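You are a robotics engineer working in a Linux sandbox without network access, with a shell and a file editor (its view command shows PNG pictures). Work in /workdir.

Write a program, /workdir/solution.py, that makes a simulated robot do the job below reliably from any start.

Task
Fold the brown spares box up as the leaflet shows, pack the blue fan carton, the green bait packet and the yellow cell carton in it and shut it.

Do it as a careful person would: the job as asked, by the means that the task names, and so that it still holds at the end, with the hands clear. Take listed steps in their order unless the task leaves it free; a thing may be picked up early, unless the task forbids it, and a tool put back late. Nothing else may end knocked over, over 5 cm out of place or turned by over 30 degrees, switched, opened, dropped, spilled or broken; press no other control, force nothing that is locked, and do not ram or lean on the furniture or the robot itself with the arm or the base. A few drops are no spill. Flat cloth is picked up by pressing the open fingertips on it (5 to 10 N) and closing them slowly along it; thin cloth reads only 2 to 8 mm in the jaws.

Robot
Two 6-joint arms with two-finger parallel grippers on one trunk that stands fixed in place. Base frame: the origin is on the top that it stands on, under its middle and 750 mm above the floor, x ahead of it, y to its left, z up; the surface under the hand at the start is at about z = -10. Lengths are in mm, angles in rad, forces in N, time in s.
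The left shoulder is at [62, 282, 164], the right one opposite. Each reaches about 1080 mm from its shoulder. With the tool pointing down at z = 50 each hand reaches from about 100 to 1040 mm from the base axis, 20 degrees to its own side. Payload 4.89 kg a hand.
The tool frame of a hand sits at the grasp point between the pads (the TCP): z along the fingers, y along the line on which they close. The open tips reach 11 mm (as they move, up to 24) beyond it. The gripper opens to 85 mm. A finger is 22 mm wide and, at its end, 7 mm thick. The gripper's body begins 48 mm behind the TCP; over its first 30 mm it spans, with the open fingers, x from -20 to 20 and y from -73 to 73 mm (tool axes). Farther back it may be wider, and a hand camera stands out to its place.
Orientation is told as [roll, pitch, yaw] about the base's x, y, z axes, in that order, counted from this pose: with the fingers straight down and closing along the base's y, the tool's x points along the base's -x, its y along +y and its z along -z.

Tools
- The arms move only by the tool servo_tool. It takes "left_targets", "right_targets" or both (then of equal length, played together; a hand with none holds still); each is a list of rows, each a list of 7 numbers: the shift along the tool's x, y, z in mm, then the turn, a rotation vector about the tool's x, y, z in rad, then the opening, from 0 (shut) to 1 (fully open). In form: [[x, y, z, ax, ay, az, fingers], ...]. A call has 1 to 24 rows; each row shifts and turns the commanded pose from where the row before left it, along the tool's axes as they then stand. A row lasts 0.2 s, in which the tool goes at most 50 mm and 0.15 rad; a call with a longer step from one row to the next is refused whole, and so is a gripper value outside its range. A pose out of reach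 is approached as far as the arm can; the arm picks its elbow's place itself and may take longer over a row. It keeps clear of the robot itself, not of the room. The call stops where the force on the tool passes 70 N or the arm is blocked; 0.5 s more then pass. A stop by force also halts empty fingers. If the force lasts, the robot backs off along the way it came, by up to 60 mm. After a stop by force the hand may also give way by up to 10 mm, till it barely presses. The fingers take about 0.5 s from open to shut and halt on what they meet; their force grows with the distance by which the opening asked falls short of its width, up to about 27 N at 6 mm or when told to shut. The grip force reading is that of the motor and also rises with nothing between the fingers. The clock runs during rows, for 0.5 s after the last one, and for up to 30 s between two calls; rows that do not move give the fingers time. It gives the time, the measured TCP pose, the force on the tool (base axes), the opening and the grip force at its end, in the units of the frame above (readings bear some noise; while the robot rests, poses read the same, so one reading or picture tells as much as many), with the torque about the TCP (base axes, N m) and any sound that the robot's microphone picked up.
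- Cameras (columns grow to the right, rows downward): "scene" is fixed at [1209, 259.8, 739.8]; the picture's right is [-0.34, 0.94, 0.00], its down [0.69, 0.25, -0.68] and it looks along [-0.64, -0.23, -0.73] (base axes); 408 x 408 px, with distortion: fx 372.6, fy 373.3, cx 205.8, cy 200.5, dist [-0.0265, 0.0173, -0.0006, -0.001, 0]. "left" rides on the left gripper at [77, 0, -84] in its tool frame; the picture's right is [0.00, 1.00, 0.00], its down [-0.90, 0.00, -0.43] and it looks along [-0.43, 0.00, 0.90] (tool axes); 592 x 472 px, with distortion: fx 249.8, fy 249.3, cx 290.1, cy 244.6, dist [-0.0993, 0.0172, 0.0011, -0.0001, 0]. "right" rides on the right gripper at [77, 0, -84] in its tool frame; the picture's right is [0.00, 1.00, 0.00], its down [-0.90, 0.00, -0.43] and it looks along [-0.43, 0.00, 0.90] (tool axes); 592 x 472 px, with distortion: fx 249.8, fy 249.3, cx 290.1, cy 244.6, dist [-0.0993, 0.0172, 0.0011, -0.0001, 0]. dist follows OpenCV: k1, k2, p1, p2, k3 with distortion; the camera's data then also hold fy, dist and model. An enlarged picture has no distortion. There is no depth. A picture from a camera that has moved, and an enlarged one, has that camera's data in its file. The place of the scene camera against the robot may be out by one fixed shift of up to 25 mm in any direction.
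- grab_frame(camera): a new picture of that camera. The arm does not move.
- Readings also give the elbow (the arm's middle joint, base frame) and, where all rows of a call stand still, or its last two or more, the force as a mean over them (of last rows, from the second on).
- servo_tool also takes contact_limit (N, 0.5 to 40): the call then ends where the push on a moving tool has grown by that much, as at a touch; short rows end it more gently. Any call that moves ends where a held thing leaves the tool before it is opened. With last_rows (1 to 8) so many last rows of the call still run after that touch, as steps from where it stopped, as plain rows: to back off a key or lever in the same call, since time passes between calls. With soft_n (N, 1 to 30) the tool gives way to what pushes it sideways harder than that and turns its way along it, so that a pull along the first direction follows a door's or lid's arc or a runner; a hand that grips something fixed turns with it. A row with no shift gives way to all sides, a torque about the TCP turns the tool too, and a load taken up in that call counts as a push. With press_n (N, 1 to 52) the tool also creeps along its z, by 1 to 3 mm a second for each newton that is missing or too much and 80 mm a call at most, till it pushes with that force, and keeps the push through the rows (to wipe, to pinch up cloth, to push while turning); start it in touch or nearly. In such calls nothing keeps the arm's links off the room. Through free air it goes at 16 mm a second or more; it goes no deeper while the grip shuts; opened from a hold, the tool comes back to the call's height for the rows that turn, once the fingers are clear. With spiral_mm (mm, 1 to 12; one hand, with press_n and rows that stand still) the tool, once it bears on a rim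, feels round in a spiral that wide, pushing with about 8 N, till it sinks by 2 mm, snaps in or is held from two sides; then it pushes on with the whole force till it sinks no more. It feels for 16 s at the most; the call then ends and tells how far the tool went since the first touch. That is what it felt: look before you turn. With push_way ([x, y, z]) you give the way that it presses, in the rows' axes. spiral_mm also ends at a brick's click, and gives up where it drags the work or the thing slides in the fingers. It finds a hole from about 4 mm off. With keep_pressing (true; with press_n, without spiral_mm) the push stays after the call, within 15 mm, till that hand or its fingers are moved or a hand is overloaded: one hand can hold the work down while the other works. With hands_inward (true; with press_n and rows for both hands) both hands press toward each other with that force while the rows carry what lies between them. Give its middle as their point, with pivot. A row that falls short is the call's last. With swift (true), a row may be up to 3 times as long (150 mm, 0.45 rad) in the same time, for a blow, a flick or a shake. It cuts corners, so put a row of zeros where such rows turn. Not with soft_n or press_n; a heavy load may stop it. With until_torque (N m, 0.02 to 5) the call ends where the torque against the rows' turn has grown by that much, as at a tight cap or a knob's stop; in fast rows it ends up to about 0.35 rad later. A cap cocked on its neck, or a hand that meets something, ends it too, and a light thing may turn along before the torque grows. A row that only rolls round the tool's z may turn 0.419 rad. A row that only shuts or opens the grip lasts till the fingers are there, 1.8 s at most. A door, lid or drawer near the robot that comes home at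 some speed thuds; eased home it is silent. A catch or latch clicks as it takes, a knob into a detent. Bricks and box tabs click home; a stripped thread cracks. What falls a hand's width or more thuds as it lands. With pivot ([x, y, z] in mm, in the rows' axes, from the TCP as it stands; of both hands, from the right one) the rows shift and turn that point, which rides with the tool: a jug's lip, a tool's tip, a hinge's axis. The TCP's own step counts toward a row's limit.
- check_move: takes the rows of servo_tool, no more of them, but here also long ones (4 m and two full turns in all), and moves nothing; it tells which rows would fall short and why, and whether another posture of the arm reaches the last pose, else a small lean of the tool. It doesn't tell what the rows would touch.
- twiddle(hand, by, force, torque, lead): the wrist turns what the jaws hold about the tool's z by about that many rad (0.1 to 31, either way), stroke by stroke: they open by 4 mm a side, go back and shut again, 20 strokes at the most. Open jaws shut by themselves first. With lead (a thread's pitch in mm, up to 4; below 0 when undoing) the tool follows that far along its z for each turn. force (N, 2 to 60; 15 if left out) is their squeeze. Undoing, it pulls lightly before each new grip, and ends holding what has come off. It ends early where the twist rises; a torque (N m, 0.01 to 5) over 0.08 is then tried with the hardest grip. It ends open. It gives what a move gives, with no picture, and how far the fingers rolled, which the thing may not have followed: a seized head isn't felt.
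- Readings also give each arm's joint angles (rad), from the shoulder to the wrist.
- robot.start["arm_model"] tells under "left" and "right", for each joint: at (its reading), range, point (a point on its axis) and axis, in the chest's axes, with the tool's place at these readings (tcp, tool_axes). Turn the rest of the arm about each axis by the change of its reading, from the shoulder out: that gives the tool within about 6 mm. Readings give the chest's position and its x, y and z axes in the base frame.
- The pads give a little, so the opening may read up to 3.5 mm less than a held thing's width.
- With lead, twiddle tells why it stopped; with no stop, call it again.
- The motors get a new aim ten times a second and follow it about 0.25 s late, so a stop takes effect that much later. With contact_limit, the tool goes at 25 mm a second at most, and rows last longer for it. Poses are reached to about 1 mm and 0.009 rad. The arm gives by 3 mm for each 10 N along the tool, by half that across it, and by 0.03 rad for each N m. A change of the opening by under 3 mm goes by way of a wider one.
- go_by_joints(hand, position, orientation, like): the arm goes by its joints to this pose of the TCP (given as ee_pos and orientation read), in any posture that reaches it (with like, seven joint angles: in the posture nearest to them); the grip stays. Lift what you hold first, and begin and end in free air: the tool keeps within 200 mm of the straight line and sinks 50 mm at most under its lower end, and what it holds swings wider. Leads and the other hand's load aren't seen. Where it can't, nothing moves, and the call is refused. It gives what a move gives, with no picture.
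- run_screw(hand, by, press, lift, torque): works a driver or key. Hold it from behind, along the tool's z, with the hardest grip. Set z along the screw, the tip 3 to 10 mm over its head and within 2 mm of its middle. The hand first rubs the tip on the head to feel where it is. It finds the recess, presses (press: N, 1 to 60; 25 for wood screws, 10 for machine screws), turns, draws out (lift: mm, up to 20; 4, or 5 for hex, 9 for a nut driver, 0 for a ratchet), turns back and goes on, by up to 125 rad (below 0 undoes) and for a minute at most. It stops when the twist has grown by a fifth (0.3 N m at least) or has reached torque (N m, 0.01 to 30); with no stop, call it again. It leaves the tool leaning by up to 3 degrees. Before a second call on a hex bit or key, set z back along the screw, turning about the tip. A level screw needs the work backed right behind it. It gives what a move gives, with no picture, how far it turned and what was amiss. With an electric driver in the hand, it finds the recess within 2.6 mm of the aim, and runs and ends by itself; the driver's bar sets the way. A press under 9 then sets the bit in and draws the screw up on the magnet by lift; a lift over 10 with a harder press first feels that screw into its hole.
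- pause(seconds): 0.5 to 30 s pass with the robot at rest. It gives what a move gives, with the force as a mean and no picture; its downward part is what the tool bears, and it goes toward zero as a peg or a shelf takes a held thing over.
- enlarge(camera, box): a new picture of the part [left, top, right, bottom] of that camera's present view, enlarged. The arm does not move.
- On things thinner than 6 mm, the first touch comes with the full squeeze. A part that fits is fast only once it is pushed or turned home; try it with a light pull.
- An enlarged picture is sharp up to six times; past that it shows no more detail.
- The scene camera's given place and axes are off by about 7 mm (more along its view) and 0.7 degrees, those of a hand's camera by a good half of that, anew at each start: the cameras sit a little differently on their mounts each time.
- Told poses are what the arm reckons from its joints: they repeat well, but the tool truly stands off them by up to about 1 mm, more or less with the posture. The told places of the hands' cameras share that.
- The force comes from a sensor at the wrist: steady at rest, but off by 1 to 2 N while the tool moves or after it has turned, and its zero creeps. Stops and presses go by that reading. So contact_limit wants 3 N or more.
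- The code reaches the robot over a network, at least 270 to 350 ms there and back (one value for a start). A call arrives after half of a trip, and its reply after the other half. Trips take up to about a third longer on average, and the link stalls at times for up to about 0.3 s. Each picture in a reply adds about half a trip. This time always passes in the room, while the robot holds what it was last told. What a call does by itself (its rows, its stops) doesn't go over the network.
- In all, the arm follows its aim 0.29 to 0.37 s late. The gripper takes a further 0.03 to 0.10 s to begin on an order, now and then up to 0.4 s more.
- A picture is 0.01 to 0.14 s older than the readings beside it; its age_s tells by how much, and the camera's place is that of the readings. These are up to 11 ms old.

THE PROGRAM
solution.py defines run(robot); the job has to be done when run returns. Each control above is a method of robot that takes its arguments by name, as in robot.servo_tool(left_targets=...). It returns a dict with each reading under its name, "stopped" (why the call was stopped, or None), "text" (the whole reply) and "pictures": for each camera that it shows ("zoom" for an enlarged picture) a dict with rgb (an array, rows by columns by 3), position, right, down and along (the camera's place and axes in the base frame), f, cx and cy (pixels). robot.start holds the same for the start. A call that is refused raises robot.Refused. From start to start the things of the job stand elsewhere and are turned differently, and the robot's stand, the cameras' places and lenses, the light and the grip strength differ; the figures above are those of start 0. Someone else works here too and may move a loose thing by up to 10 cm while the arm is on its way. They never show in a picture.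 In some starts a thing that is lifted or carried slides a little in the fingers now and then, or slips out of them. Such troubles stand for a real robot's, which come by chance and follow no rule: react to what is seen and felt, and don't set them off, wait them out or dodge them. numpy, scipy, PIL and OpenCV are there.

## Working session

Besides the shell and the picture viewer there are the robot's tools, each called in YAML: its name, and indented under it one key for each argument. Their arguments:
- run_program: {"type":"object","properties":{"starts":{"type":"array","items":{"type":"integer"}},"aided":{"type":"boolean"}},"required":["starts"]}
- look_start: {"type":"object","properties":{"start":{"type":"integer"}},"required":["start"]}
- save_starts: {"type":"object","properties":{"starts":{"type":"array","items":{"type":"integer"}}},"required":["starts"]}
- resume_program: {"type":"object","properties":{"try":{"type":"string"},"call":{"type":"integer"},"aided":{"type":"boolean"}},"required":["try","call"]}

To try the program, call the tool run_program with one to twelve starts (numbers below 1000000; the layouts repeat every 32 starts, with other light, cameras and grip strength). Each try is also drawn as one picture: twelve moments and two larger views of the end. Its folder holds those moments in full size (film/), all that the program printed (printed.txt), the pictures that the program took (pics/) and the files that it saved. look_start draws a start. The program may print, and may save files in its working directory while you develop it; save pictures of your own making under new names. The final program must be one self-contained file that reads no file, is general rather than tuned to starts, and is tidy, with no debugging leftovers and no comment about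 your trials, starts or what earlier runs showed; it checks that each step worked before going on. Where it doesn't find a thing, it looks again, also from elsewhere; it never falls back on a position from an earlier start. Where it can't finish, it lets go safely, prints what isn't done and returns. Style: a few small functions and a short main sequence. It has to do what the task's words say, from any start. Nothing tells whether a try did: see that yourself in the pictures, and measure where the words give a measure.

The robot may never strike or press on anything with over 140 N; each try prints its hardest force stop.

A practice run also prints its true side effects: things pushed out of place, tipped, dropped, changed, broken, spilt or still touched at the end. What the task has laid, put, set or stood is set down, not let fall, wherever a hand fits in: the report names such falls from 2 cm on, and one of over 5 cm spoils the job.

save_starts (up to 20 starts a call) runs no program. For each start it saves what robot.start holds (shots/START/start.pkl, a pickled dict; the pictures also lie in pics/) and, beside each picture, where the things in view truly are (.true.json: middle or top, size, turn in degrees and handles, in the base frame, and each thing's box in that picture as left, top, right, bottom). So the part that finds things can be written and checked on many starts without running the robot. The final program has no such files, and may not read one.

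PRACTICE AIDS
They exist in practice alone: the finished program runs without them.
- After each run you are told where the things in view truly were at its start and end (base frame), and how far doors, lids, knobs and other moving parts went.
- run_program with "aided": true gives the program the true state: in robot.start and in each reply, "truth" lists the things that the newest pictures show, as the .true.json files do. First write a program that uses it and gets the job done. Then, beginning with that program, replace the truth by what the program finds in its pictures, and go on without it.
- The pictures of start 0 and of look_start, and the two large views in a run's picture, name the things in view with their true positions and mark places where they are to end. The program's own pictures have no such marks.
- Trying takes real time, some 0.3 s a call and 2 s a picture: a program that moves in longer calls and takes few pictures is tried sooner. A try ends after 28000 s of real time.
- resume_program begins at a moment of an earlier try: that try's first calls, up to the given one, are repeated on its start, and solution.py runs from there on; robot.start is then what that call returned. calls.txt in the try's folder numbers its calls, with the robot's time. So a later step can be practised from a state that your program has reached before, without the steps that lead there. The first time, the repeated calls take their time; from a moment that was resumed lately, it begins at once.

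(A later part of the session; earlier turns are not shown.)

run_program:
  starts: [100,101,102,103,104,105,106,107,108,109,110,111]

```text
start 100: the program ran to its end; ended at 1024 s after 328 calls; force stops 0; side effects: none; picture: runs/065_start100/film.png
truly, at the start (base frame, mm): brown spares box middle [792.0, 39.0, -8.0], turned 38.0 degrees; blue fan carton middle [444.0, 2.0, 11.0], turned 86.0 degrees; brown spares box inside top [791.0, 41.0, -7.0], turned 38.0 degrees; green bait packet middle [359.0, 4.0, 11.0], turned 89.0 degrees; yellow cell carton middle [274.0, 5.0, 12.0], turned 92.0 degrees; box leaflet middle [646.0, -302.0, 123.0], turned 162.0 degrees; brown spares box left front ear middle [764.0, -93.0, -8.0], turned to -0.0 degrees (shut 90.0, open 0.0); brown spares box left side middle [710.0, -25.0, -8.0], turned to -0.0 degrees (shut 90.0, open 0.0); brown spares box lid flap middle [646.0, 227.0, -8.0], turned to 0.0 degrees (shut 90.0, open 0.0); brown spares box left back ear middle [659.0, 41.0, -8.0], turned to 0.0 degrees (shut 90.0, open 0.0); brown spares box wall top middle [860.0, -47.0, -8.0], turned to -0.0 degrees (shut 90.0, open 0.0); brown spares box inner wall middle [876.0, -68.0, -8.0], turned to 0.0 degrees (shut 90.0, open 0.0); brown spares box front wall middle [844.0, -27.0, -8.0], turned to -0.0 degrees (shut 90.0, open 0.0); brown spares box right lid wing middle [764.0, 228.0, -8.0], turned to 0.0 degrees (shut 90.0, open 0.0); brown spares box lid middle [692.0, 168.0, -8.0], turned to -0.0 degrees (shut 90.0, open 0.0); brown spares box left lid wing middle [617.0, 113.0, -8.0], turned to 0.0 degrees (shut 90.0, open 0.0)
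truly, at the end (base frame, mm): brown spares box middle [731.0, 125.0, -8.0], turned -19.0 degrees; blue fan carton middle [694.0, 121.0, 2.0], turned 70.0 degrees; brown spares box inside top [731.0, 126.0, -7.0], turned -19.0 degrees; green bait packet middle [768.0, 143.0, 2.0], turned 71.0 degrees; yellow cell carton middle [759.0, 95.0, 3.0], turned 70.0 degrees; brown spares box back wall middle [752.0, 184.0, 14.0], turned to 87.1 degrees (shut 90.0, open 0.0); brown spares box lid middle [733.0, 132.0, 37.0], turned to 92.2 degrees (shut 90.0, open 0.0); brown spares box right back ear middle [803.0, 161.0, 14.0], turned to 89.4 degrees (shut 90.0, open 0.0); brown spares box left back ear middle [697.0, 199.0, 14.0], turned to 89.4 degrees (shut 90.0, open 0.0); brown spares box right lid wing middle [803.0, 104.0, 21.0], turned to 96.0 degrees (shut 90.0, open 0.0); brown spares box left lid wing middle [661.0, 154.0, 21.0], turned to 96.3 degrees (shut 90.0, open 0.0); brown spares box right side middle [808.0, 98.0, 14.0], turned to 89.6 degrees (shut 90.0, open 0.0); brown spares box left side middle [654.0, 152.0, 14.0], turned to 89.9 degrees (shut 90.0, open 0.0); brown spares box wall top middle [711.0, 70.0, 37.0], turned to 85.3 degrees (shut 90.0, open 0.0); brown spares box lid flap middle [714.0, 77.0, 20.0], turned to 86.8 degrees (shut 90.0, open 0.0); brown spares box inner wall middle [713.0, 73.0, 15.0], turned to 94.2 degrees (shut 90.0, open 0.0)
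truly, parts that move: brown spares box left front ear turns from 90 (shut) to 0 (open) degrees: -0 at the start, -50.2 to 136.8 on the way, 89.6 at the end; brown spares box left side turns from 90 (shut) to 0 (open) degrees: -0 at the start, -0 to 152 on the way, 89.9 at the end; brown spares box lid flap turns from 90 (shut) to 0 (open) degrees: 0 at the start, 0 to 105 on the way, 86.8 at the end; brown spares box left back ear turns from 90 (shut) to 0 (open) degrees: 0 at the start, -50.1 to 154.2 on the way, 89.4 at the end; brown spares box wall top turns from 90 (shut) to 0 (open) degrees: -0 at the start, -0 to 98.4 on the way, 85.3 at the end; brown spares box inner wall turns from 90 (shut) to 0 (open) degrees: 0 at the start, 0 to 108.8 on the way, 94.2 at the end; brown spares box front wall turns from 90 (shut) to 0 (open) degrees: -0 at the start, -0.1 to 90.5 on the way, 89.4 at the end; brown spares box right lid wing turns from 90 (shut) to 0 (open) degrees: 0 at the start, 0 to 162.3 on the way, 96 at the end
The box is folded, packed and shut.

start 101: the program ran to its end; ended at 992 s after 325 calls; force stops 0; side effects: none; picture: runs/065_start101/film.png
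truly, at the start (base frame, mm): brown spares box middle [719.0, 1.0, -8.0], turned -62.0 degrees; blue fan carton middle [427.0, -90.0, 11.0], turned 45.0 degrees; brown spares box inside top [720.0, 2.0, -7.0], turned -62.0 degrees; green bait packet middle [363.0, -34.0, 11.0], turned 49.0 degrees; yellow cell carton middle [299.0, 22.0, 12.0], turned 52.0 degrees; box leaflet middle [665.0, -329.0, 123.0], turned -179.0 degrees; brown spares box left front ear middle [593.0, 51.0, -8.0], turned to -0.0 degrees (shut 90.0, open 0.0); brown spares box left side middle [669.0, 92.0, -8.0], turned to -0.0 degrees (shut 90.0, open 0.0); brown spares box inner wall middle [599.0, -64.0, -8.0], turned to 0.0 degrees (shut 90.0, open 0.0); brown spares box left back ear middle [743.0, 132.0, -8.0], turned to 0.0 degrees (shut 90.0, open 0.0); brown spares box front wall middle [644.0, -39.0, -8.0], turned to -0.0 degrees (shut 90.0, open 0.0); brown spares box wall top middle [622.0, -52.0, -8.0], turned to -0.0 degrees (shut 90.0, open 0.0); brown spares box right front ear middle [692.0, -132.0, -8.0], turned to -0.0 degrees (shut 90.0, open 0.0); narrow parts board middle [363.0, -34.0, -4.0], turned 49.0 degrees; brown spares box back wall middle [793.0, 41.0, -8.0], turned to -0.0 degrees (shut 90.0, open 0.0); brown spares box left lid wing middle [820.0, 162.0, -8.0], turned to 0.0 degrees (shut 90.0, open 0.0)
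truly, at the end (base frame, mm): brown spares box middle [728.0, 124.0, -8.0], turned -19.0 degrees; blue fan carton middle [689.0, 121.0, 2.0], turned -20.0 degrees; brown spares box inside top [729.0, 126.0, -7.0], turned -19.0 degrees; green bait packet middle [764.0, 141.0, 2.0], turned 71.0 degrees; yellow cell carton middle [754.0, 95.0, 3.0], turned 71.0 degrees; brown spares box back wall middle [749.0, 183.0, 14.0], turned to 87.2 degrees (shut 90.0, open 0.0); brown spares box lid middle [731.0, 131.0, 37.0], turned to 92.3 degrees (shut 90.0, open 0.0); brown spares box left back ear middle [695.0, 198.0, 14.0], turned to 89.4 degrees (shut 90.0, open 0.0); brown spares box right back ear middle [801.0, 161.0, 14.0], turned to 89.4 degrees (shut 90.0, open 0.0); brown spares box left lid wing middle [659.0, 153.0, 21.0], turned to 96.2 degrees (shut 90.0, open 0.0); brown spares box right lid wing middle [801.0, 104.0, 21.0], turned to 96.5 degrees (shut 90.0, open 0.0); brown spares box left side middle [652.0, 151.0, 14.0], turned to 90.1 degrees (shut 90.0, open 0.0); brown spares box right side middle [805.0, 97.0, 14.0], turned to 89.9 degrees (shut 90.0, open 0.0); brown spares box wall top middle [709.0, 69.0, 37.0], turned to 85.0 degrees (shut 90.0, open 0.0); brown spares box lid flap middle [712.0, 77.0, 19.0], turned to 86.6 degrees (shut 90.0, open 0.0); brown spares box inner wall middle [710.0, 73.0, 15.0], turned to 94.5 degrees (shut 90.0, open 0.0)
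truly, parts that move: brown spares box left front ear turns from 90 (shut) to 0 (open) degrees: -0 at the start, -51.4 to 136.6 on the way, 89.6 at the end; brown spares box left side turns from 90 (shut) to 0 (open) degrees: -0 at the start, -0 to 152.4 on the way, 90.1 at the end; brown spares box inner wall turns from 90 (shut) to 0 (open) degrees: 0 at the start, 0 to 109.4 on the way, 94.5 at the end; brown spares box left back ear turns from 90 (shut) to 0 (open) degrees: 0 at the start, -51.3 to 158.4 on the way, 89.4 at the end; brown spares box front wall turns from 90 (shut) to 0 (open) degrees: -0 at the start, -0.1 to 90.5 on the way, 89.4 at the end; brown spares box wall top turns from 90 (shut) to 0 (open) degrees: -0 at the start, -0 to 98.1 on the way, 85 at the end; brown spares box right front ear turns from 90 (shut) to 0 (open) degrees: -0 at the start, -44.6 to 135.5 on the way, 89.6 at the end; brown spares box back wall turns from 90 (shut) to 0 (open) degrees: -0 at the start, -0.1 to 90.6 on the way, 87.2 at the end
The box is folded, packed and shut.

start 102: the program ran to its end; ended at 1049 s after 340 calls; force stops 0; side effects: none; picture: runs/065_start102/film.png
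truly, at the start (base frame, mm): brown spares box middle [675.0, -28.0, -8.0], turned -125.0 degrees; blue fan carton middle [423.0, -9.0, 11.0], turned 41.0 degrees; brown spares box inside top [676.0, -29.0, -7.0], turned -125.0 degrees; green bait packet middle [364.0, 51.0, 11.0], turned 45.0 degrees; yellow cell carton middle [304.0, 112.0, 12.0], turned 48.0 degrees; box leaflet middle [762.0, -347.0, 123.0], turned 159.0 degrees; brown spares box right back ear middle [683.0, -161.0, -8.0], turned to 0.0 degrees (shut 90.0, open 0.0); brown spares box right lid wing middle [757.0, -200.0, -8.0], turned to 0.0 degrees (shut 90.0, open 0.0); brown spares box right side middle [615.0, -113.0, -8.0], turned to -0.0 degrees (shut 90.0, open 0.0); brown spares box left front ear middle [664.0, 107.0, -8.0], turned to -0.0 degrees (shut 90.0, open 0.0); brown spares box back wall middle [744.0, -77.0, -8.0], turned to -0.0 degrees (shut 90.0, open 0.0); brown spares box right front ear middle [544.0, -63.0, -8.0], turned to -0.0 degrees (shut 90.0, open 0.0); brown spares box lid middle [808.0, -122.0, -8.0], turned to -0.0 degrees (shut 90.0, open 0.0); brown spares box left side middle [735.0, 57.0, -8.0], turned to -0.0 degrees (shut 90.0, open 0.0); brown spares box inner wall middle [564.0, 50.0, -8.0], turned to 0.0 degrees (shut 90.0, open 0.0); brown spares box lid flap middle [869.0, -165.0, -8.0], turned to 0.0 degrees (shut 90.0, open 0.0)
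truly, at the end (base frame, mm): brown spares box middle [731.0, 123.0, -8.0], turned -20.0 degrees; blue fan carton middle [694.0, 121.0, 2.0], turned 68.0 degrees; brown spares box inside top [732.0, 125.0, -7.0], turned -20.0 degrees; green bait packet middle [768.0, 139.0, 2.0], turned 69.0 degrees; yellow cell carton middle [759.0, 94.0, 3.0], turned 69.0 degrees; brown spares box back wall middle [753.0, 182.0, 14.0], turned to 87.2 degrees (shut 90.0, open 0.0); brown spares box lid middle [734.0, 130.0, 37.0], turned to 92.5 degrees (shut 90.0, open 0.0); brown spares box left back ear middle [699.0, 198.0, 14.0], turned to 89.3 degrees (shut 90.0, open 0.0); brown spares box right back ear middle [804.0, 159.0, 14.0], turned to 89.3 degrees (shut 90.0, open 0.0); brown spares box left lid wing middle [663.0, 153.0, 20.0], turned to 97.3 degrees (shut 90.0, open 0.0); brown spares box right lid wing middle [803.0, 101.0, 20.0], turned to 97.4 degrees (shut 90.0, open 0.0); brown spares box left side middle [654.0, 152.0, 14.0], turned to 89.1 degrees (shut 90.0, open 0.0); brown spares box right side middle [808.0, 95.0, 14.0], turned to 89.4 degrees (shut 90.0, open 0.0); brown spares box wall top middle [711.0, 68.0, 37.0], turned to 87.7 degrees (shut 90.0, open 0.0); brown spares box lid flap middle [714.0, 76.0, 19.0], turned to 85.5 degrees (shut 90.0, open 0.0); brown spares box inner wall middle [712.0, 72.0, 15.0], turned to 92.9 degrees (shut 90.0, open 0.0)
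truly, parts that move: brown spares box right back ear turns from 90 (shut) to 0 (open) degrees: 0 at the start, -43.1 to 157.4 on the way, 89.3 at the end; brown spares box right lid wing turns from 90 (shut) to 0 (open) degrees: 0 at the start, 0 to 164.6 on the way, 97.4 at the end; brown spares box right side turns from 90 (shut) to 0 (open) degrees: -0 at the start, -0 to 150.3 on the way, 89.4 at the end; brown spares box left front ear turns from 90 (shut) to 0 (open) degrees: -0 at the start, -28.8 to 137.4 on the way, 89.6 at the end; brown spares box back wall turns from 90 (shut) to 0 (open) degrees: -0 at the start, -0.2 to 90.6 on the way, 87.2 at the end; brown spares box right front ear turns from 90 (shut) to 0 (open) degrees: -0 at the start, -43.2 to 136.1 on the way, 89.6 at the end; brown spares box lid turns from 90 (shut) to 0 (open) degrees: -0 at the start, -0.5 to 92.5 on the way, 92.5 at the end; brown spares box left side turns from 90 (shut) to 0 (open) degrees: -0 at the start, -0 to 146.9 on the way, 89.1 at the end
The box is folded, packed and shut.

start 103: the program ran to its end; ended at 1084 s after 348 calls; force stops 0; side effects: none; picture: runs/065_start103/film.png
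truly, at the start (base frame, mm): brown spares box middle [696.0, 4.0, -8.0], turned -107.0 degrees; blue fan carton middle [424.0, 36.0, 11.0], turned 137.0 degrees; brown spares box inside top [698.0, 4.0, -7.0], turned -107.0 degrees; green bait packet middle [369.0, -29.0, 11.0], turned 140.0 degrees; yellow cell carton middle [314.0, -94.0, 12.0], turned 143.0 degrees; brown spares box right front ear middle [583.0, -70.0, -8.0], turned to -0.0 degrees (shut 90.0, open 0.0); brown spares box right side middle [666.0, -95.0, -8.0], turned to -0.0 degrees (shut 90.0, open 0.0); box leaflet middle [794.0, -294.0, 123.0], turned 169.0 degrees; narrow parts board middle [369.0, -29.0, -4.0], turned 140.0 degrees; brown spares box right back ear middle [746.0, -120.0, -8.0], turned to 0.0 degrees (shut 90.0, open 0.0); brown spares box left front ear middle [644.0, 129.0, -8.0], turned to -0.0 degrees (shut 90.0, open 0.0); brown spares box wall top middle [591.0, 37.0, -8.0], turned to -0.0 degrees (shut 90.0, open 0.0); brown spares box front wall middle [616.0, 29.0, -8.0], turned to -0.0 degrees (shut 90.0, open 0.0); brown spares box inner wall middle [567.0, 44.0, -8.0], turned to 0.0 degrees (shut 90.0, open 0.0); brown spares box left side middle [727.0, 104.0, -8.0], turned to -0.0 degrees (shut 90.0, open 0.0); brown spares box right lid wing middle [827.0, -134.0, -8.0], turned to 0.0 degrees (shut 90.0, open 0.0)
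truly, at the end (base frame, mm): brown spares box middle [732.0, 122.0, -8.0], turned -20.0 degrees; blue fan carton middle [695.0, 119.0, 2.0], turned 69.0 degrees; brown spares box inside top [733.0, 124.0, -7.0], turned -20.0 degrees; green bait packet middle [770.0, 137.0, 2.0], turned 70.0 degrees; yellow cell carton middle [762.0, 91.0, 3.0], turned 70.0 degrees; brown spares box back wall middle [753.0, 181.0, 14.0], turned to 87.2 degrees (shut 90.0, open 0.0); brown spares box lid middle [734.0, 129.0, 37.0], turned to 92.4 degrees (shut 90.0, open 0.0); brown spares box right back ear middle [805.0, 158.0, 14.0], turned to 89.3 degrees (shut 90.0, open 0.0); brown spares box left back ear middle [699.0, 196.0, 14.0], turned to 89.4 degrees (shut 90.0, open 0.0); brown spares box right lid wing middle [804.0, 101.0, 21.0], turned to 97.0 degrees (shut 90.0, open 0.0); brown spares box left lid wing middle [663.0, 152.0, 21.0], turned to 97.2 degrees (shut 90.0, open 0.0); brown spares box right side middle [809.0, 95.0, 14.0], turned to 89.5 degrees (shut 90.0, open 0.0); brown spares box left side middle [655.0, 150.0, 14.0], turned to 89.7 degrees (shut 90.0, open 0.0); brown spares box wall top middle [712.0, 67.0, 37.0], turned to 85.9 degrees (shut 90.0, open 0.0); brown spares box lid flap middle [715.0, 75.0, 19.0], turned to 87.0 degrees (shut 90.0, open 0.0); brown spares box inner wall middle [714.0, 71.0, 15.0], turned to 93.3 degrees (shut 90.0, open 0.0)
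truly, parts that move: brown spares box right front ear turns from 90 (shut) to 0 (open) degrees: -0 at the start, -37.6 to 136.5 on the way, 89.6 at the end; brown spares box right side turns from 90 (shut) to 0 (open) degrees: -0 at the start, -0 to 148.9 on the way, 89.5 at the end; brown spares box right back ear turns from 90 (shut) to 0 (open) degrees: 0 at the start, -37.5 to 156.1 on the way, 89.3 at the end; brown spares box left front ear turns from 90 (shut) to 0 (open) degrees: -0 at the start, -47.5 to 137.1 on the way, 89.6 at the end; brown spares box wall top turns from 90 (shut) to 0 (open) degrees: -0 at the start, -0 to 98.1 on the way, 85.9 at the end; brown spares box front wall turns from 90 (shut) to 0 (open) degrees: -0 at the start, -0.1 to 90.5 on the way, 89.4 at the end; brown spares box inner wall turns from 90 (shut) to 0 (open) degrees: 0 at the start, 0 to 109 on the way, 93.3 at the end; brown spares box left side turns from 90 (shut) to 0 (open) degrees: -0 at the start, -0 to 151.4 on the way, 89.7 at the end
The box is folded, packed and shut.

start 104: the program ran to its end; ended at 1014 s after 335 calls; force stops 0; side effects: none; picture: runs/065_start104/film.png
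truly, at the start (base frame, mm): brown spares box middle [839.0, -50.0, -8.0], turned 29.0 degrees; blue fan carton middle [384.0, 54.0, 11.0], turned -89.0 degrees; brown spares box inside top [838.0, -49.0, -7.0], turned 29.0 degrees; green bait packet middle [468.0, 60.0, 11.0], turned -86.0 degrees; yellow cell carton middle [553.0, 66.0, 12.0], turned -83.0 degrees; brown spares box lid flap middle [722.0, 157.0, -8.0], turned to 0.0 degrees (shut 90.0, open 0.0); narrow parts board middle [468.0, 60.0, -4.0], turned -86.0 degrees; brown spares box left lid wing middle [676.0, 49.0, -8.0], turned to 0.0 degrees (shut 90.0, open 0.0); brown spares box lid middle [759.0, 92.0, -8.0], turned to -0.0 degrees (shut 90.0, open 0.0); box leaflet middle [781.0, -366.0, 123.0], turned -162.0 degrees; brown spares box left side middle [748.0, -101.0, -8.0], turned to -0.0 degrees (shut 90.0, open 0.0); brown spares box left back ear middle [707.0, -28.0, -8.0], turned to 0.0 degrees (shut 90.0, open 0.0); brown spares box left front ear middle [790.0, -177.0, -8.0], turned to -0.0 degrees (shut 90.0, open 0.0); brown spares box right lid wing middle [839.0, 140.0, -8.0], turned to 0.0 degrees (shut 90.0, open 0.0); brown spares box back wall middle [797.0, 23.0, -8.0], turned to -0.0 degrees (shut 90.0, open 0.0); brown spares box front wall middle [880.0, -124.0, -8.0], turned to -0.0 degrees (shut 90.0, open 0.0)
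truly, at the end (base frame, mm): brown spares box middle [733.0, 123.0, -8.0], turned -20.0 degrees; blue fan carton middle [694.0, 120.0, 2.0], turned -112.0 degrees; brown spares box inside top [734.0, 125.0, -7.0], turned -20.0 degrees; green bait packet middle [769.0, 139.0, 2.0], turned -111.0 degrees; yellow cell carton middle [760.0, 91.0, 3.0], turned -110.0 degrees; brown spares box back wall middle [755.0, 182.0, 14.0], turned to 87.2 degrees (shut 90.0, open 0.0); brown spares box lid middle [736.0, 130.0, 37.0], turned to 92.4 degrees (shut 90.0, open 0.0); brown spares box left back ear middle [701.0, 198.0, 14.0], turned to 89.4 degrees (shut 90.0, open 0.0); brown spares box right back ear middle [806.0, 159.0, 14.0], turned to 89.4 degrees (shut 90.0, open 0.0); narrow parts board middle [468.0, 60.0, -4.0], turned -86.0 degrees; brown spares box left lid wing middle [664.0, 153.0, 21.0], turned to 96.8 degrees (shut 90.0, open 0.0); brown spares box right lid wing middle [805.0, 101.0, 21.0], turned to 96.1 degrees (shut 90.0, open 0.0); brown spares box left side middle [657.0, 152.0, 14.0], turned to 89.8 degrees (shut 90.0, open 0.0); brown spares box right side middle [810.0, 95.0, 14.0], turned to 89.6 degrees (shut 90.0, open 0.0); brown spares box wall top middle [713.0, 68.0, 37.0], turned to 84.8 degrees (shut 90.0, open 0.0); brown spares box lid flap middle [716.0, 76.0, 19.0], turned to 86.7 degrees (shut 90.0, open 0.0)
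truly, parts that move: brown spares box lid flap turns from 90 (shut) to 0 (open) degrees: 0 at the start, 0 to 106.3 on the way, 86.7 at the end; brown spares box left lid wing turns from 90 (shut) to 0 (open) degrees: 0 at the start, 0 to 163.8 on the way, 96.8 at the end; brown spares box lid turns from 90 (shut) to 0 (open) degrees: -0 at the start, -0.5 to 92.4 on the way, 92.4 at the end; brown spares box left side turns from 90 (shut) to 0 (open) degrees: -0 at the start, -0 to 152 on the way, 89.8 at the end; brown spares box left back ear turns from 90 (shut) to 0 (open) degrees: 0 at the start, -49.9 to 159 on the way, 89.4 at the end; brown spares box left front ear turns from 90 (shut) to 0 (open) degrees: -0 at the start, -50 to 137.3 on the way, 89.6 at the end; brown spares box right lid wing turns from 90 (shut) to 0 (open) degrees: 0 at the start, 0 to 163.2 on the way, 96.1 at the end; brown spares box back wall turns from 90 (shut) to 0 (open) degrees: -0 at the start, -0.3 to 90.6 on the way, 87.2 at the end
The box is folded, packed and shut.

start 105: the program ran to its end; ended at 1014 s after 327 calls; force stops 0; side effects: none; picture: runs/065_start105/film.png
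truly, at the start (base frame, mm): brown spares box middle [821.0, -67.0, -8.0], turned 87.0 degrees; blue fan carton middle [465.0, 0.0, 11.0], turned 101.0 degrees; brown spares box inside top [819.0, -67.0, -7.0], turned 87.0 degrees; green bait packet middle [382.0, -22.0, 11.0], turned 105.0 degrees; yellow cell carton middle [300.0, -44.0, 12.0], turned 108.0 degrees; brown spares box right lid wing middle [661.0, 36.0, -8.0], turned to 0.0 degrees (shut 90.0, open 0.0); brown spares box left lid wing middle [650.0, -151.0, -8.0], turned to 0.0 degrees (shut 90.0, open 0.0); box leaflet middle [804.0, -300.0, 123.0], turned -175.0 degrees; brown spares box right back ear middle [743.0, 42.0, -8.0], turned to 0.0 degrees (shut 90.0, open 0.0); brown spares box lid flap middle [584.0, -53.0, -8.0], turned to 0.0 degrees (shut 90.0, open 0.0); narrow parts board middle [382.0, -22.0, -4.0], turned 105.0 degrees; brown spares box left back ear middle [732.0, -166.0, -8.0], turned to 0.0 degrees (shut 90.0, open 0.0); brown spares box lid middle [658.0, -57.0, -8.0], turned to -0.0 degrees (shut 90.0, open 0.0); brown spares box right side middle [827.0, 37.0, -8.0], turned to -0.0 degrees (shut 90.0, open 0.0)
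truly, at the end (base frame, mm): brown spares box middle [733.0, 122.0, -8.0], turned -20.0 degrees; blue fan carton middle [697.0, 120.0, 2.0], turned 70.0 degrees; brown spares box inside top [733.0, 124.0, -7.0], turned -20.0 degrees; green bait packet middle [769.0, 141.0, 2.0], turned 70.0 degrees; yellow cell carton middle [762.0, 90.0, 3.0], turned 70.0 degrees; brown spares box back wall middle [754.0, 181.0, 14.0], turned to 87.2 degrees (shut 90.0, open 0.0); brown spares box lid middle [735.0, 129.0, 37.0], turned to 92.4 degrees (shut 90.0, open 0.0); brown spares box right back ear middle [806.0, 158.0, 14.0], turned to 89.4 degrees (shut 90.0, open 0.0); brown spares box left back ear middle [700.0, 197.0, 14.0], turned to 89.4 degrees (shut 90.0, open 0.0); brown spares box left lid wing middle [664.0, 152.0, 21.0], turned to 96.9 degrees (shut 90.0, open 0.0); brown spares box right lid wing middle [805.0, 101.0, 21.0], turned to 96.7 degrees (shut 90.0, open 0.0); brown spares box left side middle [656.0, 150.0, 14.0], turned to 89.9 degrees (shut 90.0, open 0.0); brown spares box right side middle [810.0, 95.0, 14.0], turned to 89.6 degrees (shut 90.0, open 0.0); brown spares box wall top middle [713.0, 67.0, 37.0], turned to 85.2 degrees (shut 90.0, open 0.0); brown spares box lid flap middle [716.0, 75.0, 19.0], turned to 86.2 degrees (shut 90.0, open 0.0); brown spares box inner wall middle [714.0, 71.0, 15.0], turned to 94.8 degrees (shut 90.0, open 0.0)
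truly, parts that move: brown spares box right lid wing turns from 90 (shut) to 0 (open) degrees: 0 at the start, 0 to 163.6 on the way, 96.7 at the end; brown spares box left lid wing turns from 90 (shut) to 0 (open) degrees: 0 at the start, 0 to 163.9 on the way, 96.9 at the end; brown spares box right back ear turns from 90 (shut) to 0 (open) degrees: 0 at the start, -39.8 to 155.6 on the way, 89.4 at the end; brown spares box lid flap turns from 90 (shut) to 0 (open) degrees: 0 at the start, 0 to 105.7 on the way, 86.2 at the end; brown spares box left back ear turns from 90 (shut) to 0 (open) degrees: 0 at the start, -53.2 to 154.5 on the way, 89.4 at the end; brown spares box lid turns from 90 (shut) to 0 (open) degrees: -0 at the start, -0.5 to 92.4 on the way, 92.4 at the end; brown spares box right side turns from 90 (shut) to 0 (open) degrees: -0 at the start, -0 to 149.4 on the way, 89.6 at the end; brown spares box back wall turns from 90 (shut) to 0 (open) degrees: 0 at the start, -0.7 to 90.6 on the way, 87.2 at the end
The box is folded, packed and shut.

start 106: the program ran to its end; ended at 987 s after 326 calls; force stops 0; side effects: none; picture: runs/065_start106/film.png
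truly, at the start (base frame, mm): brown spares box middle [747.0, 51.0, -8.0], turned -95.0 degrees; blue fan carton middle [427.0, -75.0, 11.0], turned -35.0 degrees; brown spares box inside top [749.0, 51.0, -7.0], turned -95.0 degrees; green bait packet middle [472.0, -2.0, 11.0], turned -31.0 degrees; yellow cell carton middle [516.0, 71.0, 12.0], turned -28.0 degrees; brown spares box left front ear middle [671.0, 162.0, -8.0], turned to -0.0 degrees (shut 90.0, open 0.0); box leaflet middle [720.0, -331.0, 123.0], turned 168.0 degrees; brown spares box left side middle [757.0, 154.0, -8.0], turned to -0.0 degrees (shut 90.0, open 0.0); brown spares box left back ear middle [840.0, 146.0, -8.0], turned to 0.0 degrees (shut 90.0, open 0.0); narrow parts board middle [472.0, -2.0, -4.0], turned -31.0 degrees; brown spares box right front ear middle [651.0, -45.0, -8.0], turned to -0.0 degrees (shut 90.0, open 0.0); brown spares box wall top middle [638.0, 61.0, -8.0], turned to -0.0 degrees (shut 90.0, open 0.0); brown spares box front wall middle [663.0, 59.0, -8.0], turned to -0.0 degrees (shut 90.0, open 0.0); brown spares box inner wall middle [612.0, 63.0, -8.0], turned to 0.0 degrees (shut 90.0, open 0.0); brown spares box right side middle [737.0, -53.0, -8.0], turned to -0.0 degrees (shut 90.0, open 0.0); brown spares box left lid wing middle [921.0, 128.0, -8.0], turned to 0.0 degrees (shut 90.0, open 0.0)
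truly, at the end (base frame, mm): brown spares box middle [733.0, 123.0, -8.0], turned -19.0 degrees; blue fan carton middle [695.0, 122.0, 2.0], turned -110.0 degrees; brown spares box inside top [733.0, 125.0, -7.0], turned -19.0 degrees; green bait packet middle [769.0, 143.0, 2.0], turned -109.0 degrees; yellow cell carton middle [762.0, 93.0, 3.0], turned -109.0 degrees; brown spares box back wall middle [753.0, 182.0, 14.0], turned to 87.2 degrees (shut 90.0, open 0.0); brown spares box lid middle [735.0, 130.0, 37.0], turned to 92.4 degrees (shut 90.0, open 0.0); brown spares box right back ear middle [805.0, 160.0, 14.0], turned to 89.3 degrees (shut 90.0, open 0.0); brown spares box left back ear middle [699.0, 197.0, 14.0], turned to 89.4 degrees (shut 90.0, open 0.0); brown spares box right lid wing middle [805.0, 102.0, 21.0], turned to 95.8 degrees (shut 90.0, open 0.0); brown spares box left lid wing middle [664.0, 152.0, 21.0], turned to 97.3 degrees (shut 90.0, open 0.0); narrow parts board middle [472.0, -2.0, -4.0], turned -31.0 degrees; brown spares box right side middle [810.0, 96.0, 14.0], turned to 89.4 degrees (shut 90.0, open 0.0); brown spares box left side middle [656.0, 150.0, 14.0], turned to 89.7 degrees (shut 90.0, open 0.0); brown spares box wall top middle [714.0, 68.0, 37.0], turned to 85.9 degrees (shut 90.0, open 0.0); brown spares box lid flap middle [716.0, 75.0, 19.0], turned to 86.3 degrees (shut 90.0, open 0.0)
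truly, parts that move: brown spares box left front ear turns from 90 (shut) to 0 (open) degrees: -0 at the start, -37.6 to 136.3 on the way, 89.6 at the end; brown spares box left side turns from 90 (shut) to 0 (open) degrees: -0 at the start, -0 to 148.8 on the way, 89.7 at the end; brown spares box left back ear turns from 90 (shut) to 0 (open) degrees: 0 at the start, -37.5 to 155.2 on the way, 89.4 at the end; brown spares box right front ear turns from 90 (shut) to 0 (open) degrees: -0 at the start, -30.5 to 136 on the way, 89.6 at the end; brown spares box wall top turns from 90 (shut) to 0 (open) degrees: -0 at the start, -0 to 97.9 on the way, 85.9 at the end; brown spares box front wall turns from 90 (shut) to 0 (open) degrees: -0 at the start, -0.1 to 90.5 on the way, 89.4 at the end; brown spares box inner wall turns from 90 (shut) to 0 (open) degrees: 0 at the start, 0 to 109.2 on the way, 93.9 at the end; brown spares box right side turns from 90 (shut) to 0 (open) degrees: -0 at the start, -0 to 147.2 on the way, 89.4 at the end
The box is folded, packed and shut.

start 107: the program ran to its end; ended at 1001 s after 325 calls; force stops 0; side effects: none; picture: runs/065_start107/film.png
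truly, at the start (base frame, mm): brown spares box middle [738.0, 49.0, -8.0], turned 121.0 degrees; blue fan carton middle [417.0, 53.0, 11.0], turned 160.0 degrees; brown spares box inside top [737.0, 48.0, -7.0], turned 121.0 degrees; green bait packet middle [393.0, -28.0, 11.0], turned 163.0 degrees; yellow cell carton middle [369.0, -110.0, 12.0], turned 167.0 degrees; brown spares box right side middle [685.0, 138.0, -8.0], turned to -0.0 degrees (shut 90.0, open 0.0); brown spares box right front ear middle [760.0, 182.0, -8.0], turned to -0.0 degrees (shut 90.0, open 0.0); brown spares box right back ear middle [613.0, 95.0, -8.0], turned to 0.0 degrees (shut 90.0, open 0.0); brown spares box lid flap middle [534.0, -72.0, -8.0], turned to 0.0 degrees (shut 90.0, open 0.0); brown spares box left lid wing middle [643.0, -116.0, -8.0], turned to 0.0 degrees (shut 90.0, open 0.0); brown spares box right lid wing middle [548.0, 45.0, -8.0], turned to 0.0 degrees (shut 90.0, open 0.0); brown spares box front wall middle [811.0, 92.0, -8.0], turned to -0.0 degrees (shut 90.0, open 0.0); brown spares box lid middle [598.0, -35.0, -8.0], turned to -0.0 degrees (shut 90.0, open 0.0); brown spares box wall top middle [833.0, 105.0, -8.0], turned to -0.0 degrees (shut 90.0, open 0.0); brown spares box inner wall middle [855.0, 118.0, -8.0], turned to 0.0 degrees (shut 90.0, open 0.0); brown spares box back wall middle [666.0, 6.0, -8.0], turned to -0.0 degrees (shut 90.0, open 0.0)
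truly, at the end (base frame, mm): brown spares box middle [733.0, 124.0, -8.0], turned -20.0 degrees; blue fan carton middle [696.0, 122.0, 2.0], turned 69.0 degrees; brown spares box inside top [733.0, 125.0, -7.0], turned -20.0 degrees; green bait packet middle [769.0, 142.0, 2.0], turned 70.0 degrees; yellow cell carton middle [761.0, 95.0, 3.0], turned 70.0 degrees; brown spares box back wall middle [754.0, 183.0, 14.0], turned to 87.2 degrees (shut 90.0, open 0.0); brown spares box lid middle [735.0, 130.0, 37.0], turned to 92.3 degrees (shut 90.0, open 0.0); brown spares box right back ear middle [805.0, 160.0, 14.0], turned to 89.4 degrees (shut 90.0, open 0.0); brown spares box left back ear middle [699.0, 197.0, 14.0], turned to 89.4 degrees (shut 90.0, open 0.0); brown spares box left lid wing middle [663.0, 153.0, 21.0], turned to 96.7 degrees (shut 90.0, open 0.0); brown spares box right lid wing middle [805.0, 102.0, 21.0], turned to 95.9 degrees (shut 90.0, open 0.0); brown spares box right side middle [809.0, 96.0, 14.0], turned to 90.1 degrees (shut 90.0, open 0.0); brown spares box left side middle [656.0, 151.0, 14.0], turned to 90.1 degrees (shut 90.0, open 0.0); brown spares box wall top middle [713.0, 68.0, 37.0], turned to 84.8 degrees (shut 90.0, open 0.0); brown spares box lid flap middle [716.0, 76.0, 19.0], turned to 87.0 degrees (shut 90.0, open 0.0); brown spares box inner wall middle [714.0, 72.0, 15.0], turned to 94.4 degrees (shut 90.0, open 0.0)
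truly, parts that move: brown spares box right side turns from 90 (shut) to 0 (open) degrees: -0 at the start, -0 to 151.4 on the way, 90.1 at the end; brown spares box right front ear turns from 90 (shut) to 0 (open) degrees: -0 at the start, -47.7 to 136.3 on the way, 89.6 at the end; brown spares box right back ear turns from 90 (shut) to 0 (open) degrees: 0 at the start, -47.6 to 156.3 on the way, 89.4 at the end; brown spares box lid flap turns from 90 (shut) to 0 (open) degrees: 0 at the start, 0 to 109.4 on the way, 87 at the end; brown spares box left lid wing turns from 90 (shut) to 0 (open) degrees: 0 at the start, 0 to 164 on the way, 96.7 at the end; brown spares box right lid wing turns from 90 (shut) to 0 (open) degrees: 0 at the start, 0 to 162.9 on the way, 95.9 at the end; brown spares box front wall turns from 90 (shut) to 0 (open) degrees: -0 at the start, -0.1 to 90.5 on the way, 89.4 at the end; brown spares box lid turns from 90 (shut) to 0 (open) degrees: -0 at the start, -0.5 to 92.4 on the way, 92.3 at the end
The box is folded, packed and shut.

start 108: the program ran to its end; ended at 1011 s after 325 calls; force stops 0; side effects: none; picture: runs/065_start108/film.png
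truly, at the start (base frame, mm): brown spares box middle [794.0, 37.0, -8.0], turned 88.0 degrees; blue fan carton middle [313.0, -1.0, 11.0], turned -60.0 degrees; brown spares box inside top [792.0, 37.0, -7.0], turned 88.0 degrees; green bait packet middle [384.0, 46.0, 11.0], turned -57.0 degrees; yellow cell carton middle [456.0, 92.0, 12.0], turned -54.0 degrees; brown spares box left lid wing middle [625.0, -51.0, -8.0], turned to 0.0 degrees (shut 90.0, open 0.0); brown spares box right lid wing middle [631.0, 136.0, -8.0], turned to 0.0 degrees (shut 90.0, open 0.0); brown spares box left back ear middle [707.0, -64.0, -8.0], turned to 0.0 degrees (shut 90.0, open 0.0); brown spares box lid flap middle [556.0, 45.0, -8.0], turned to 0.0 degrees (shut 90.0, open 0.0); brown spares box lid middle [631.0, 42.0, -8.0], turned to -0.0 degrees (shut 90.0, open 0.0); box leaflet middle [840.0, -264.0, 123.0], turned -159.0 degrees; narrow parts board middle [384.0, 46.0, -4.0], turned -57.0 degrees; brown spares box right back ear middle [714.0, 144.0, -8.0], turned to 0.0 degrees (shut 90.0, open 0.0); brown spares box back wall middle [710.0, 40.0, -8.0], turned to -0.0 degrees (shut 90.0, open 0.0); brown spares box left side middle [790.0, -67.0, -8.0], turned to -0.0 degrees (shut 90.0, open 0.0); brown spares box right side middle [798.0, 141.0, -8.0], turned to -0.0 degrees (shut 90.0, open 0.0)
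truly, at the end (base frame, mm): brown spares box middle [731.0, 123.0, -8.0], turned -20.0 degrees; blue fan carton middle [696.0, 121.0, 2.0], turned 160.0 degrees; brown spares box inside top [732.0, 125.0, -7.0], turned -20.0 degrees; green bait packet middle [769.0, 138.0, 2.0], turned -110.0 degrees; yellow cell carton middle [761.0, 91.0, 3.0], turned -110.0 degrees; brown spares box back wall middle [753.0, 182.0, 14.0], turned to 87.2 degrees (shut 90.0, open 0.0); brown spares box lid middle [734.0, 130.0, 37.0], turned to 92.3 degrees (shut 90.0, open 0.0); brown spares box right back ear middle [804.0, 159.0, 14.0], turned to 89.4 degrees (shut 90.0, open 0.0); brown spares box left back ear middle [698.0, 198.0, 14.0], turned to 89.4 degrees (shut 90.0, open 0.0); brown spares box right lid wing middle [803.0, 102.0, 21.0], turned to 96.7 degrees (shut 90.0, open 0.0); brown spares box left lid wing middle [662.0, 153.0, 21.0], turned to 96.5 degrees (shut 90.0, open 0.0); brown spares box right side middle [808.0, 96.0, 14.0], turned to 89.7 degrees (shut 90.0, open 0.0); brown spares box left side middle [655.0, 151.0, 14.0], turned to 89.8 degrees (shut 90.0, open 0.0); brown spares box wall top middle [711.0, 68.0, 37.0], turned to 84.4 degrees (shut 90.0, open 0.0); brown spares box lid flap middle [714.0, 76.0, 19.0], turned to 86.9 degrees (shut 90.0, open 0.0); brown spares box inner wall middle [713.0, 72.0, 15.0], turned to 94.9 degrees (shut 90.0, open 0.0)
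truly, parts that move: brown spares box left lid wing turns from 90 (shut) to 0 (open) degrees: 0 at the start, 0 to 163.1 on the way, 96.5 at the end; brown spares box right lid wing turns from 90 (shut) to 0 (open) degrees: 0 at the start, 0 to 163.5 on the way, 96.7 at the end; brown spares box left back ear turns from 90 (shut) to 0 (open) degrees: 0 at the start, -49.2 to 154.4 on the way, 89.4 at the end; brown spares box lid flap turns from 90 (shut) to 0 (open) degrees: 0 at the start, 0 to 106.2 on the way, 86.9 at the end; brown spares box lid turns from 90 (shut) to 0 (open) degrees: -0 at the start, -0.6 to 92.3 on the way, 92.3 at the end; brown spares box right back ear turns from 90 (shut) to 0 (open) degrees: 0 at the start, -42.1 to 158.8 on the way, 89.4 at the end; brown spares box back wall turns from 90 (shut) to 0 (open) degrees: -0 at the start, -0.4 to 90.6 on the way, 87.2 at the end; brown spares box left side turns from 90 (shut) to 0 (open) degrees: -0 at the start, -0 to 151.8 on the way, 89.8 at the end
The box is folded, packed and shut.

start 109: the program ran to its end; ended at 1000 s after 327 calls; force stops 0; side effects: none; picture: runs/065_start109/film.png
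truly, at the start (base frame, mm): brown spares box middle [740.0, 63.0, -8.0], turned -81.0 degrees; blue fan carton middle [395.0, -109.0, 11.0], turned -108.0 degrees; brown spares box inside top [741.0, 63.0, -7.0], turned -81.0 degrees; green bait packet middle [477.0, -130.0, 11.0], turned -104.0 degrees; yellow cell carton middle [560.0, -151.0, 12.0], turned -101.0 degrees; box leaflet middle [695.0, -344.0, 123.0], turned 177.0 degrees; brown spares box left front ear middle [637.0, 152.0, -8.0], turned to -0.0 degrees (shut 90.0, open 0.0); brown spares box left side middle [723.0, 166.0, -8.0], turned to -0.0 degrees (shut 90.0, open 0.0); narrow parts board middle [477.0, -130.0, -4.0], turned -104.0 degrees; brown spares box left back ear middle [806.0, 179.0, -8.0], turned to 0.0 degrees (shut 90.0, open 0.0); brown spares box front wall middle [657.0, 49.0, -8.0], turned to -0.0 degrees (shut 90.0, open 0.0); brown spares box wall top middle [631.0, 45.0, -8.0], turned to -0.0 degrees (shut 90.0, open 0.0); brown spares box inner wall middle [606.0, 41.0, -8.0], turned to 0.0 degrees (shut 90.0, open 0.0); brown spares box right front ear middle [671.0, -54.0, -8.0], turned to -0.0 degrees (shut 90.0, open 0.0); brown spares box left lid wing middle [889.0, 182.0, -8.0], turned to 0.0 degrees (shut 90.0, open 0.0); brown spares box back wall middle [823.0, 76.0, -8.0], turned to -0.0 degrees (shut 90.0, open 0.0)
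truly, at the end (base frame, mm): brown spares box middle [730.0, 123.0, -8.0], turned -20.0 degrees; blue fan carton middle [694.0, 119.0, 2.0], turned -110.0 degrees; brown spares box inside top [731.0, 125.0, -7.0], turned -20.0 degrees; green bait packet middle [767.0, 141.0, 2.0], turned -110.0 degrees; yellow cell carton middle [757.0, 92.0, 3.0], turned -112.0 degrees; brown spares box back wall middle [752.0, 182.0, 14.0], turned to 87.2 degrees (shut 90.0, open 0.0); brown spares box lid middle [733.0, 130.0, 37.0], turned to 92.5 degrees (shut 90.0, open 0.0); brown spares box left back ear middle [697.0, 197.0, 14.0], turned to 89.4 degrees (shut 90.0, open 0.0); brown spares box right back ear middle [803.0, 159.0, 14.0], turned to 89.4 degrees (shut 90.0, open 0.0); brown spares box left lid wing middle [661.0, 153.0, 20.0], turned to 96.9 degrees (shut 90.0, open 0.0); brown spares box right lid wing middle [802.0, 102.0, 20.0], turned to 96.9 degrees (shut 90.0, open 0.0); brown spares box left side middle [654.0, 151.0, 14.0], turned to 89.7 degrees (shut 90.0, open 0.0); brown spares box right side middle [807.0, 96.0, 14.0], turned to 89.6 degrees (shut 90.0, open 0.0); brown spares box wall top middle [710.0, 68.0, 37.0], turned to 87.7 degrees (shut 90.0, open 0.0); brown spares box lid flap middle [713.0, 76.0, 19.0], turned to 85.9 degrees (shut 90.0, open 0.0); brown spares box inner wall middle [712.0, 72.0, 15.0], turned to 92.5 degrees (shut 90.0, open 0.0)
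truly, parts that move: brown spares box left front ear turns from 90 (shut) to 0 (open) degrees: -0 at the start, -41.3 to 138 on the way, 89.6 at the end; brown spares box left side turns from 90 (shut) to 0 (open) degrees: -0 at the start, -0 to 149.7 on the way, 89.7 at the end; brown spares box left back ear turns from 90 (shut) to 0 (open) degrees: 0 at the start, -41.3 to 156.8 on the way, 89.4 at the end; brown spares box front wall turns from 90 (shut) to 0 (open) degrees: -0 at the start, -0.1 to 90.5 on the way, 89.4 at the end; brown spares box wall top turns from 90 (shut) to 0 (open) degrees: -0 at the start, -0 to 98.5 on the way, 87.7 at the end; brown spares box inner wall turns from 90 (shut) to 0 (open) degrees: 0 at the start, 0 to 108.9 on the way, 92.5 at the end; brown spares box right front ear turns from 90 (shut) to 0 (open) degrees: -0 at the start, -36.3 to 135.7 on the way, 89.6 at the end; brown spares box left lid wing turns from 90 (shut) to 0 (open) degrees: 0 at the start, 0 to 163.8 on the way, 96.9 at the end
The box is folded, packed and shut.

start 110: the program ran to its end; ended at 1039 s after 332 calls; force stops 0; side effects: none; picture: runs/065_start110/film.png
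truly, at the start (base frame, mm): brown spares box middle [740.0, 50.0, -8.0], turned -108.0 degrees; blue fan carton middle [326.0, -105.0, 11.0], turned -58.0 degrees; brown spares box inside top [741.0, 50.0, -7.0], turned -108.0 degrees; green bait packet middle [395.0, -56.0, 11.0], turned -55.0 degrees; yellow cell carton middle [465.0, -7.0, 12.0], turned -52.0 degrees; brown spares box left front ear middle [690.0, 176.0, -8.0], turned to -0.0 degrees (shut 90.0, open 0.0); box leaflet middle [706.0, -330.0, 123.0], turned 171.0 degrees; brown spares box inner wall middle [611.0, 93.0, -8.0], turned to 0.0 degrees (shut 90.0, open 0.0); brown spares box wall top middle [635.0, 85.0, -8.0], turned to -0.0 degrees (shut 90.0, open 0.0); brown spares box left side middle [772.0, 149.0, -8.0], turned to 0.0 degrees (shut 90.0, open 0.0); brown spares box front wall middle [660.0, 77.0, -8.0], turned to -0.0 degrees (shut 90.0, open 0.0); narrow parts board middle [395.0, -56.0, -4.0], turned -55.0 degrees; brown spares box left back ear middle [851.0, 123.0, -8.0], turned to 0.0 degrees (shut 90.0, open 0.0); brown spares box right front ear middle [625.0, -22.0, -8.0], turned to -0.0 degrees (shut 90.0, open 0.0); brown spares box back wall middle [820.0, 24.0, -8.0], turned to -0.0 degrees (shut 90.0, open 0.0); brown spares box right side middle [707.0, -49.0, -8.0], turned to 0.0 degrees (shut 90.0, open 0.0)
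truly, at the end (base frame, mm): brown spares box middle [731.0, 124.0, -8.0], turned -19.0 degrees; blue fan carton middle [693.0, 123.0, 2.0], turned 159.0 degrees; brown spares box inside top [732.0, 126.0, -7.0], turned -19.0 degrees; green bait packet middle [767.0, 141.0, 2.0], turned -109.0 degrees; yellow cell carton middle [757.0, 92.0, 3.0], turned -110.0 degrees; brown spares box back wall middle [752.0, 183.0, 14.0], turned to 87.2 degrees (shut 90.0, open 0.0); brown spares box lid middle [733.0, 131.0, 37.0], turned to 92.4 degrees (shut 90.0, open 0.0); brown spares box left back ear middle [698.0, 198.0, 14.0], turned to 89.4 degrees (shut 90.0, open 0.0); brown spares box right back ear middle [803.0, 161.0, 14.0], turned to 89.4 degrees (shut 90.0, open 0.0); brown spares box left lid wing middle [662.0, 153.0, 21.0], turned to 97.8 degrees (shut 90.0, open 0.0); brown spares box right lid wing middle [804.0, 103.0, 21.0], turned to 95.4 degrees (shut 90.0, open 0.0); brown spares box left side middle [654.0, 151.0, 14.0], turned to 89.8 degrees (shut 90.0, open 0.0); brown spares box right side middle [808.0, 97.0, 14.0], turned to 89.7 degrees (shut 90.0, open 0.0); brown spares box wall top middle [712.0, 69.0, 37.0], turned to 85.9 degrees (shut 90.0, open 0.0); brown spares box lid flap middle [714.0, 77.0, 19.0], turned to 87.0 degrees (shut 90.0, open 0.0); brown spares box inner wall middle [713.0, 72.0, 15.0], turned to 93.3 degrees (shut 90.0, open 0.0)
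truly, parts that move: brown spares box left front ear turns from 90 (shut) to 0 (open) degrees: -0 at the start, -40.4 to 136.6 on the way, 89.6 at the end; brown spares box inner wall turns from 90 (shut) to 0 (open) degrees: 0 at the start, -1.3 to 108.7 on the way, 93.3 at the end; brown spares box wall top turns from 90 (shut) to 0 (open) degrees: -0 at the start, -0 to 98.5 on the way, 85.9 at the end; brown spares box left side turns from 90 (shut) to 0 (open) degrees: 0 at the start, 0 to 149.5 on the way, 89.8 at the end; brown spares box front wall turns from 90 (shut) to 0 (open) degrees: -0 at the start, -0.1 to 90.5 on the way, 89.4 at the end; brown spares box left back ear turns from 90 (shut) to 0 (open) degrees: 0 at the start, -40.3 to 157.5 on the way, 89.4 at the end; brown spares box right front ear turns from 90 (shut) to 0 (open) degrees: -0 at the start, -38.3 to 136.1 on the way, 89.6 at the end; brown spares box back wall turns from 90 (shut) to 0 (open) degrees: -0 at the start, -0.4 to 90.6 on the way, 87.2 at the end
The box is folded, packed and shut.

start 111: the program ran to its end; ended at 1030 s after 327 calls; force stops 0; side effects: none; picture: runs/065_start111/film.png
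truly, at the start (base frame, mm): brown spares box middle [780.0, 47.0, -8.0], turned 121.0 degrees; blue fan carton middle [337.0, -105.0, 11.0], turned -112.0 degrees; brown spares box inside top [778.0, 46.0, -7.0], turned 121.0 degrees; green bait packet middle [418.0, -132.0, 11.0], turned -109.0 degrees; yellow cell carton middle [499.0, -159.0, 12.0], turned -105.0 degrees; box leaflet middle [701.0, -366.0, 123.0], turned 173.0 degrees; brown spares box right back ear middle [654.0, 92.0, -8.0], turned to 0.0 degrees (shut 90.0, open 0.0); brown spares box right lid wing middle [589.0, 40.0, -8.0], turned to 0.0 degrees (shut 90.0, open 0.0); brown spares box left lid wing middle [687.0, -120.0, -8.0], turned to 0.0 degrees (shut 90.0, open 0.0); brown spares box right side middle [725.0, 136.0, -8.0], turned to -0.0 degrees (shut 90.0, open 0.0); brown spares box lid flap middle [577.0, -77.0, -8.0], turned to 0.0 degrees (shut 90.0, open 0.0); brown spares box lid middle [640.0, -38.0, -8.0], turned to -0.0 degrees (shut 90.0, open 0.0); narrow parts board middle [418.0, -132.0, -4.0], turned -109.0 degrees; brown spares box back wall middle [708.0, 3.0, -8.0], turned to -0.0 degrees (shut 90.0, open 0.0); brown spares box left back ear middle [762.0, -86.0, -8.0], turned to 0.0 degrees (shut 90.0, open 0.0); brown spares box right front ear middle [799.0, 181.0, -8.0], turned to -0.0 degrees (shut 90.0, open 0.0)
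truly, at the end (base frame, mm): brown spares box middle [727.0, 126.0, -8.0], turned -20.0 degrees; blue fan carton middle [687.0, 123.0, 2.0], turned 160.0 degrees; brown spares box inside top [728.0, 127.0, -7.0], turned -20.0 degrees; green bait packet middle [761.0, 144.0, 2.0], turned -110.0 degrees; yellow cell carton middle [752.0, 96.0, 3.0], turned -109.0 degrees; brown spares box back wall middle [749.0, 185.0, 14.0], turned to 87.2 degrees (shut 90.0, open 0.0); brown spares box lid middle [730.0, 132.0, 37.0], turned to 92.4 degrees (shut 90.0, open 0.0); brown spares box left back ear middle [695.0, 200.0, 14.0], turned to 89.4 degrees (shut 90.0, open 0.0); brown spares box right back ear middle [800.0, 161.0, 14.0], turned to 89.4 degrees (shut 90.0, open 0.0); brown spares box left lid wing middle [658.0, 156.0, 21.0], turned to 96.2 degrees (shut 90.0, open 0.0); brown spares box right lid wing middle [799.0, 104.0, 21.0], turned to 96.2 degrees (shut 90.0, open 0.0); brown spares box left side middle [651.0, 154.0, 14.0], turned to 90.1 degrees (shut 90.0, open 0.0); brown spares box right side middle [804.0, 98.0, 14.0], turned to 90.0 degrees (shut 90.0, open 0.0); brown spares box wall top middle [707.0, 71.0, 37.0], turned to 85.7 degrees (shut 90.0, open 0.0); brown spares box lid flap middle [710.0, 79.0, 19.0], turned to 87.0 degrees (shut 90.0, open 0.0); brown spares box inner wall middle [708.0, 74.0, 15.0], turned to 93.4 degrees (shut 90.0, open 0.0)
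truly, parts that move: brown spares box right back ear turns from 90 (shut) to 0 (open) degrees: 0 at the start, -32.1 to 158 on the way, 89.4 at the end; brown spares box right lid wing turns from 90 (shut) to 0 (open) degrees: 0 at the start, 0 to 162.7 on the way, 96.2 at the end; brown spares box left lid wing turns from 90 (shut) to 0 (open) degrees: 0 at the start, 0 to 162.7 on the way, 96.2 at the end; brown spares box right side turns from 90 (shut) to 0 (open) degrees: -0 at the start, -0 to 147.6 on the way, 90 at the end; brown spares box lid flap turns from 90 (shut) to 0 (open) degrees: 0 at the start, 0 to 104 on the way, 87 at the end; brown spares box lid turns from 90 (shut) to 0 (open) degrees: -0 at the start, -0.4 to 92.4 on the way, 92.4 at the end; brown spares box back wall turns from 90 (shut) to 0 (open) degrees: -0 at the start, -0.3 to 90.6 on the way, 87.2 at the end; brown spares box left back ear turns from 90 (shut) to 0 (open) degrees: 0 at the start, -47.4 to 159.4 on the way, 89.4 at the end
The box is folded, packed and shut.
```

```bash
cd /workdir; ls runs/065_start103/film; head -5 runs/065_start103/calls.txt | cut -c1-200
```

```text
00_0s.png
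01_47s.png
02_75s.png
03_120s.png
04_181s.png
05_264s.png
06_332s.png
07_469s.png
08_652s.png
09_859s.png
10_952s.png
11_1084s.png
1 3.5 s servo_tool
2 9.3 s servo_tool
3 9.7 s grab_frame
4 11.9 s servo_tool
5 12.3 s grab_frame
```

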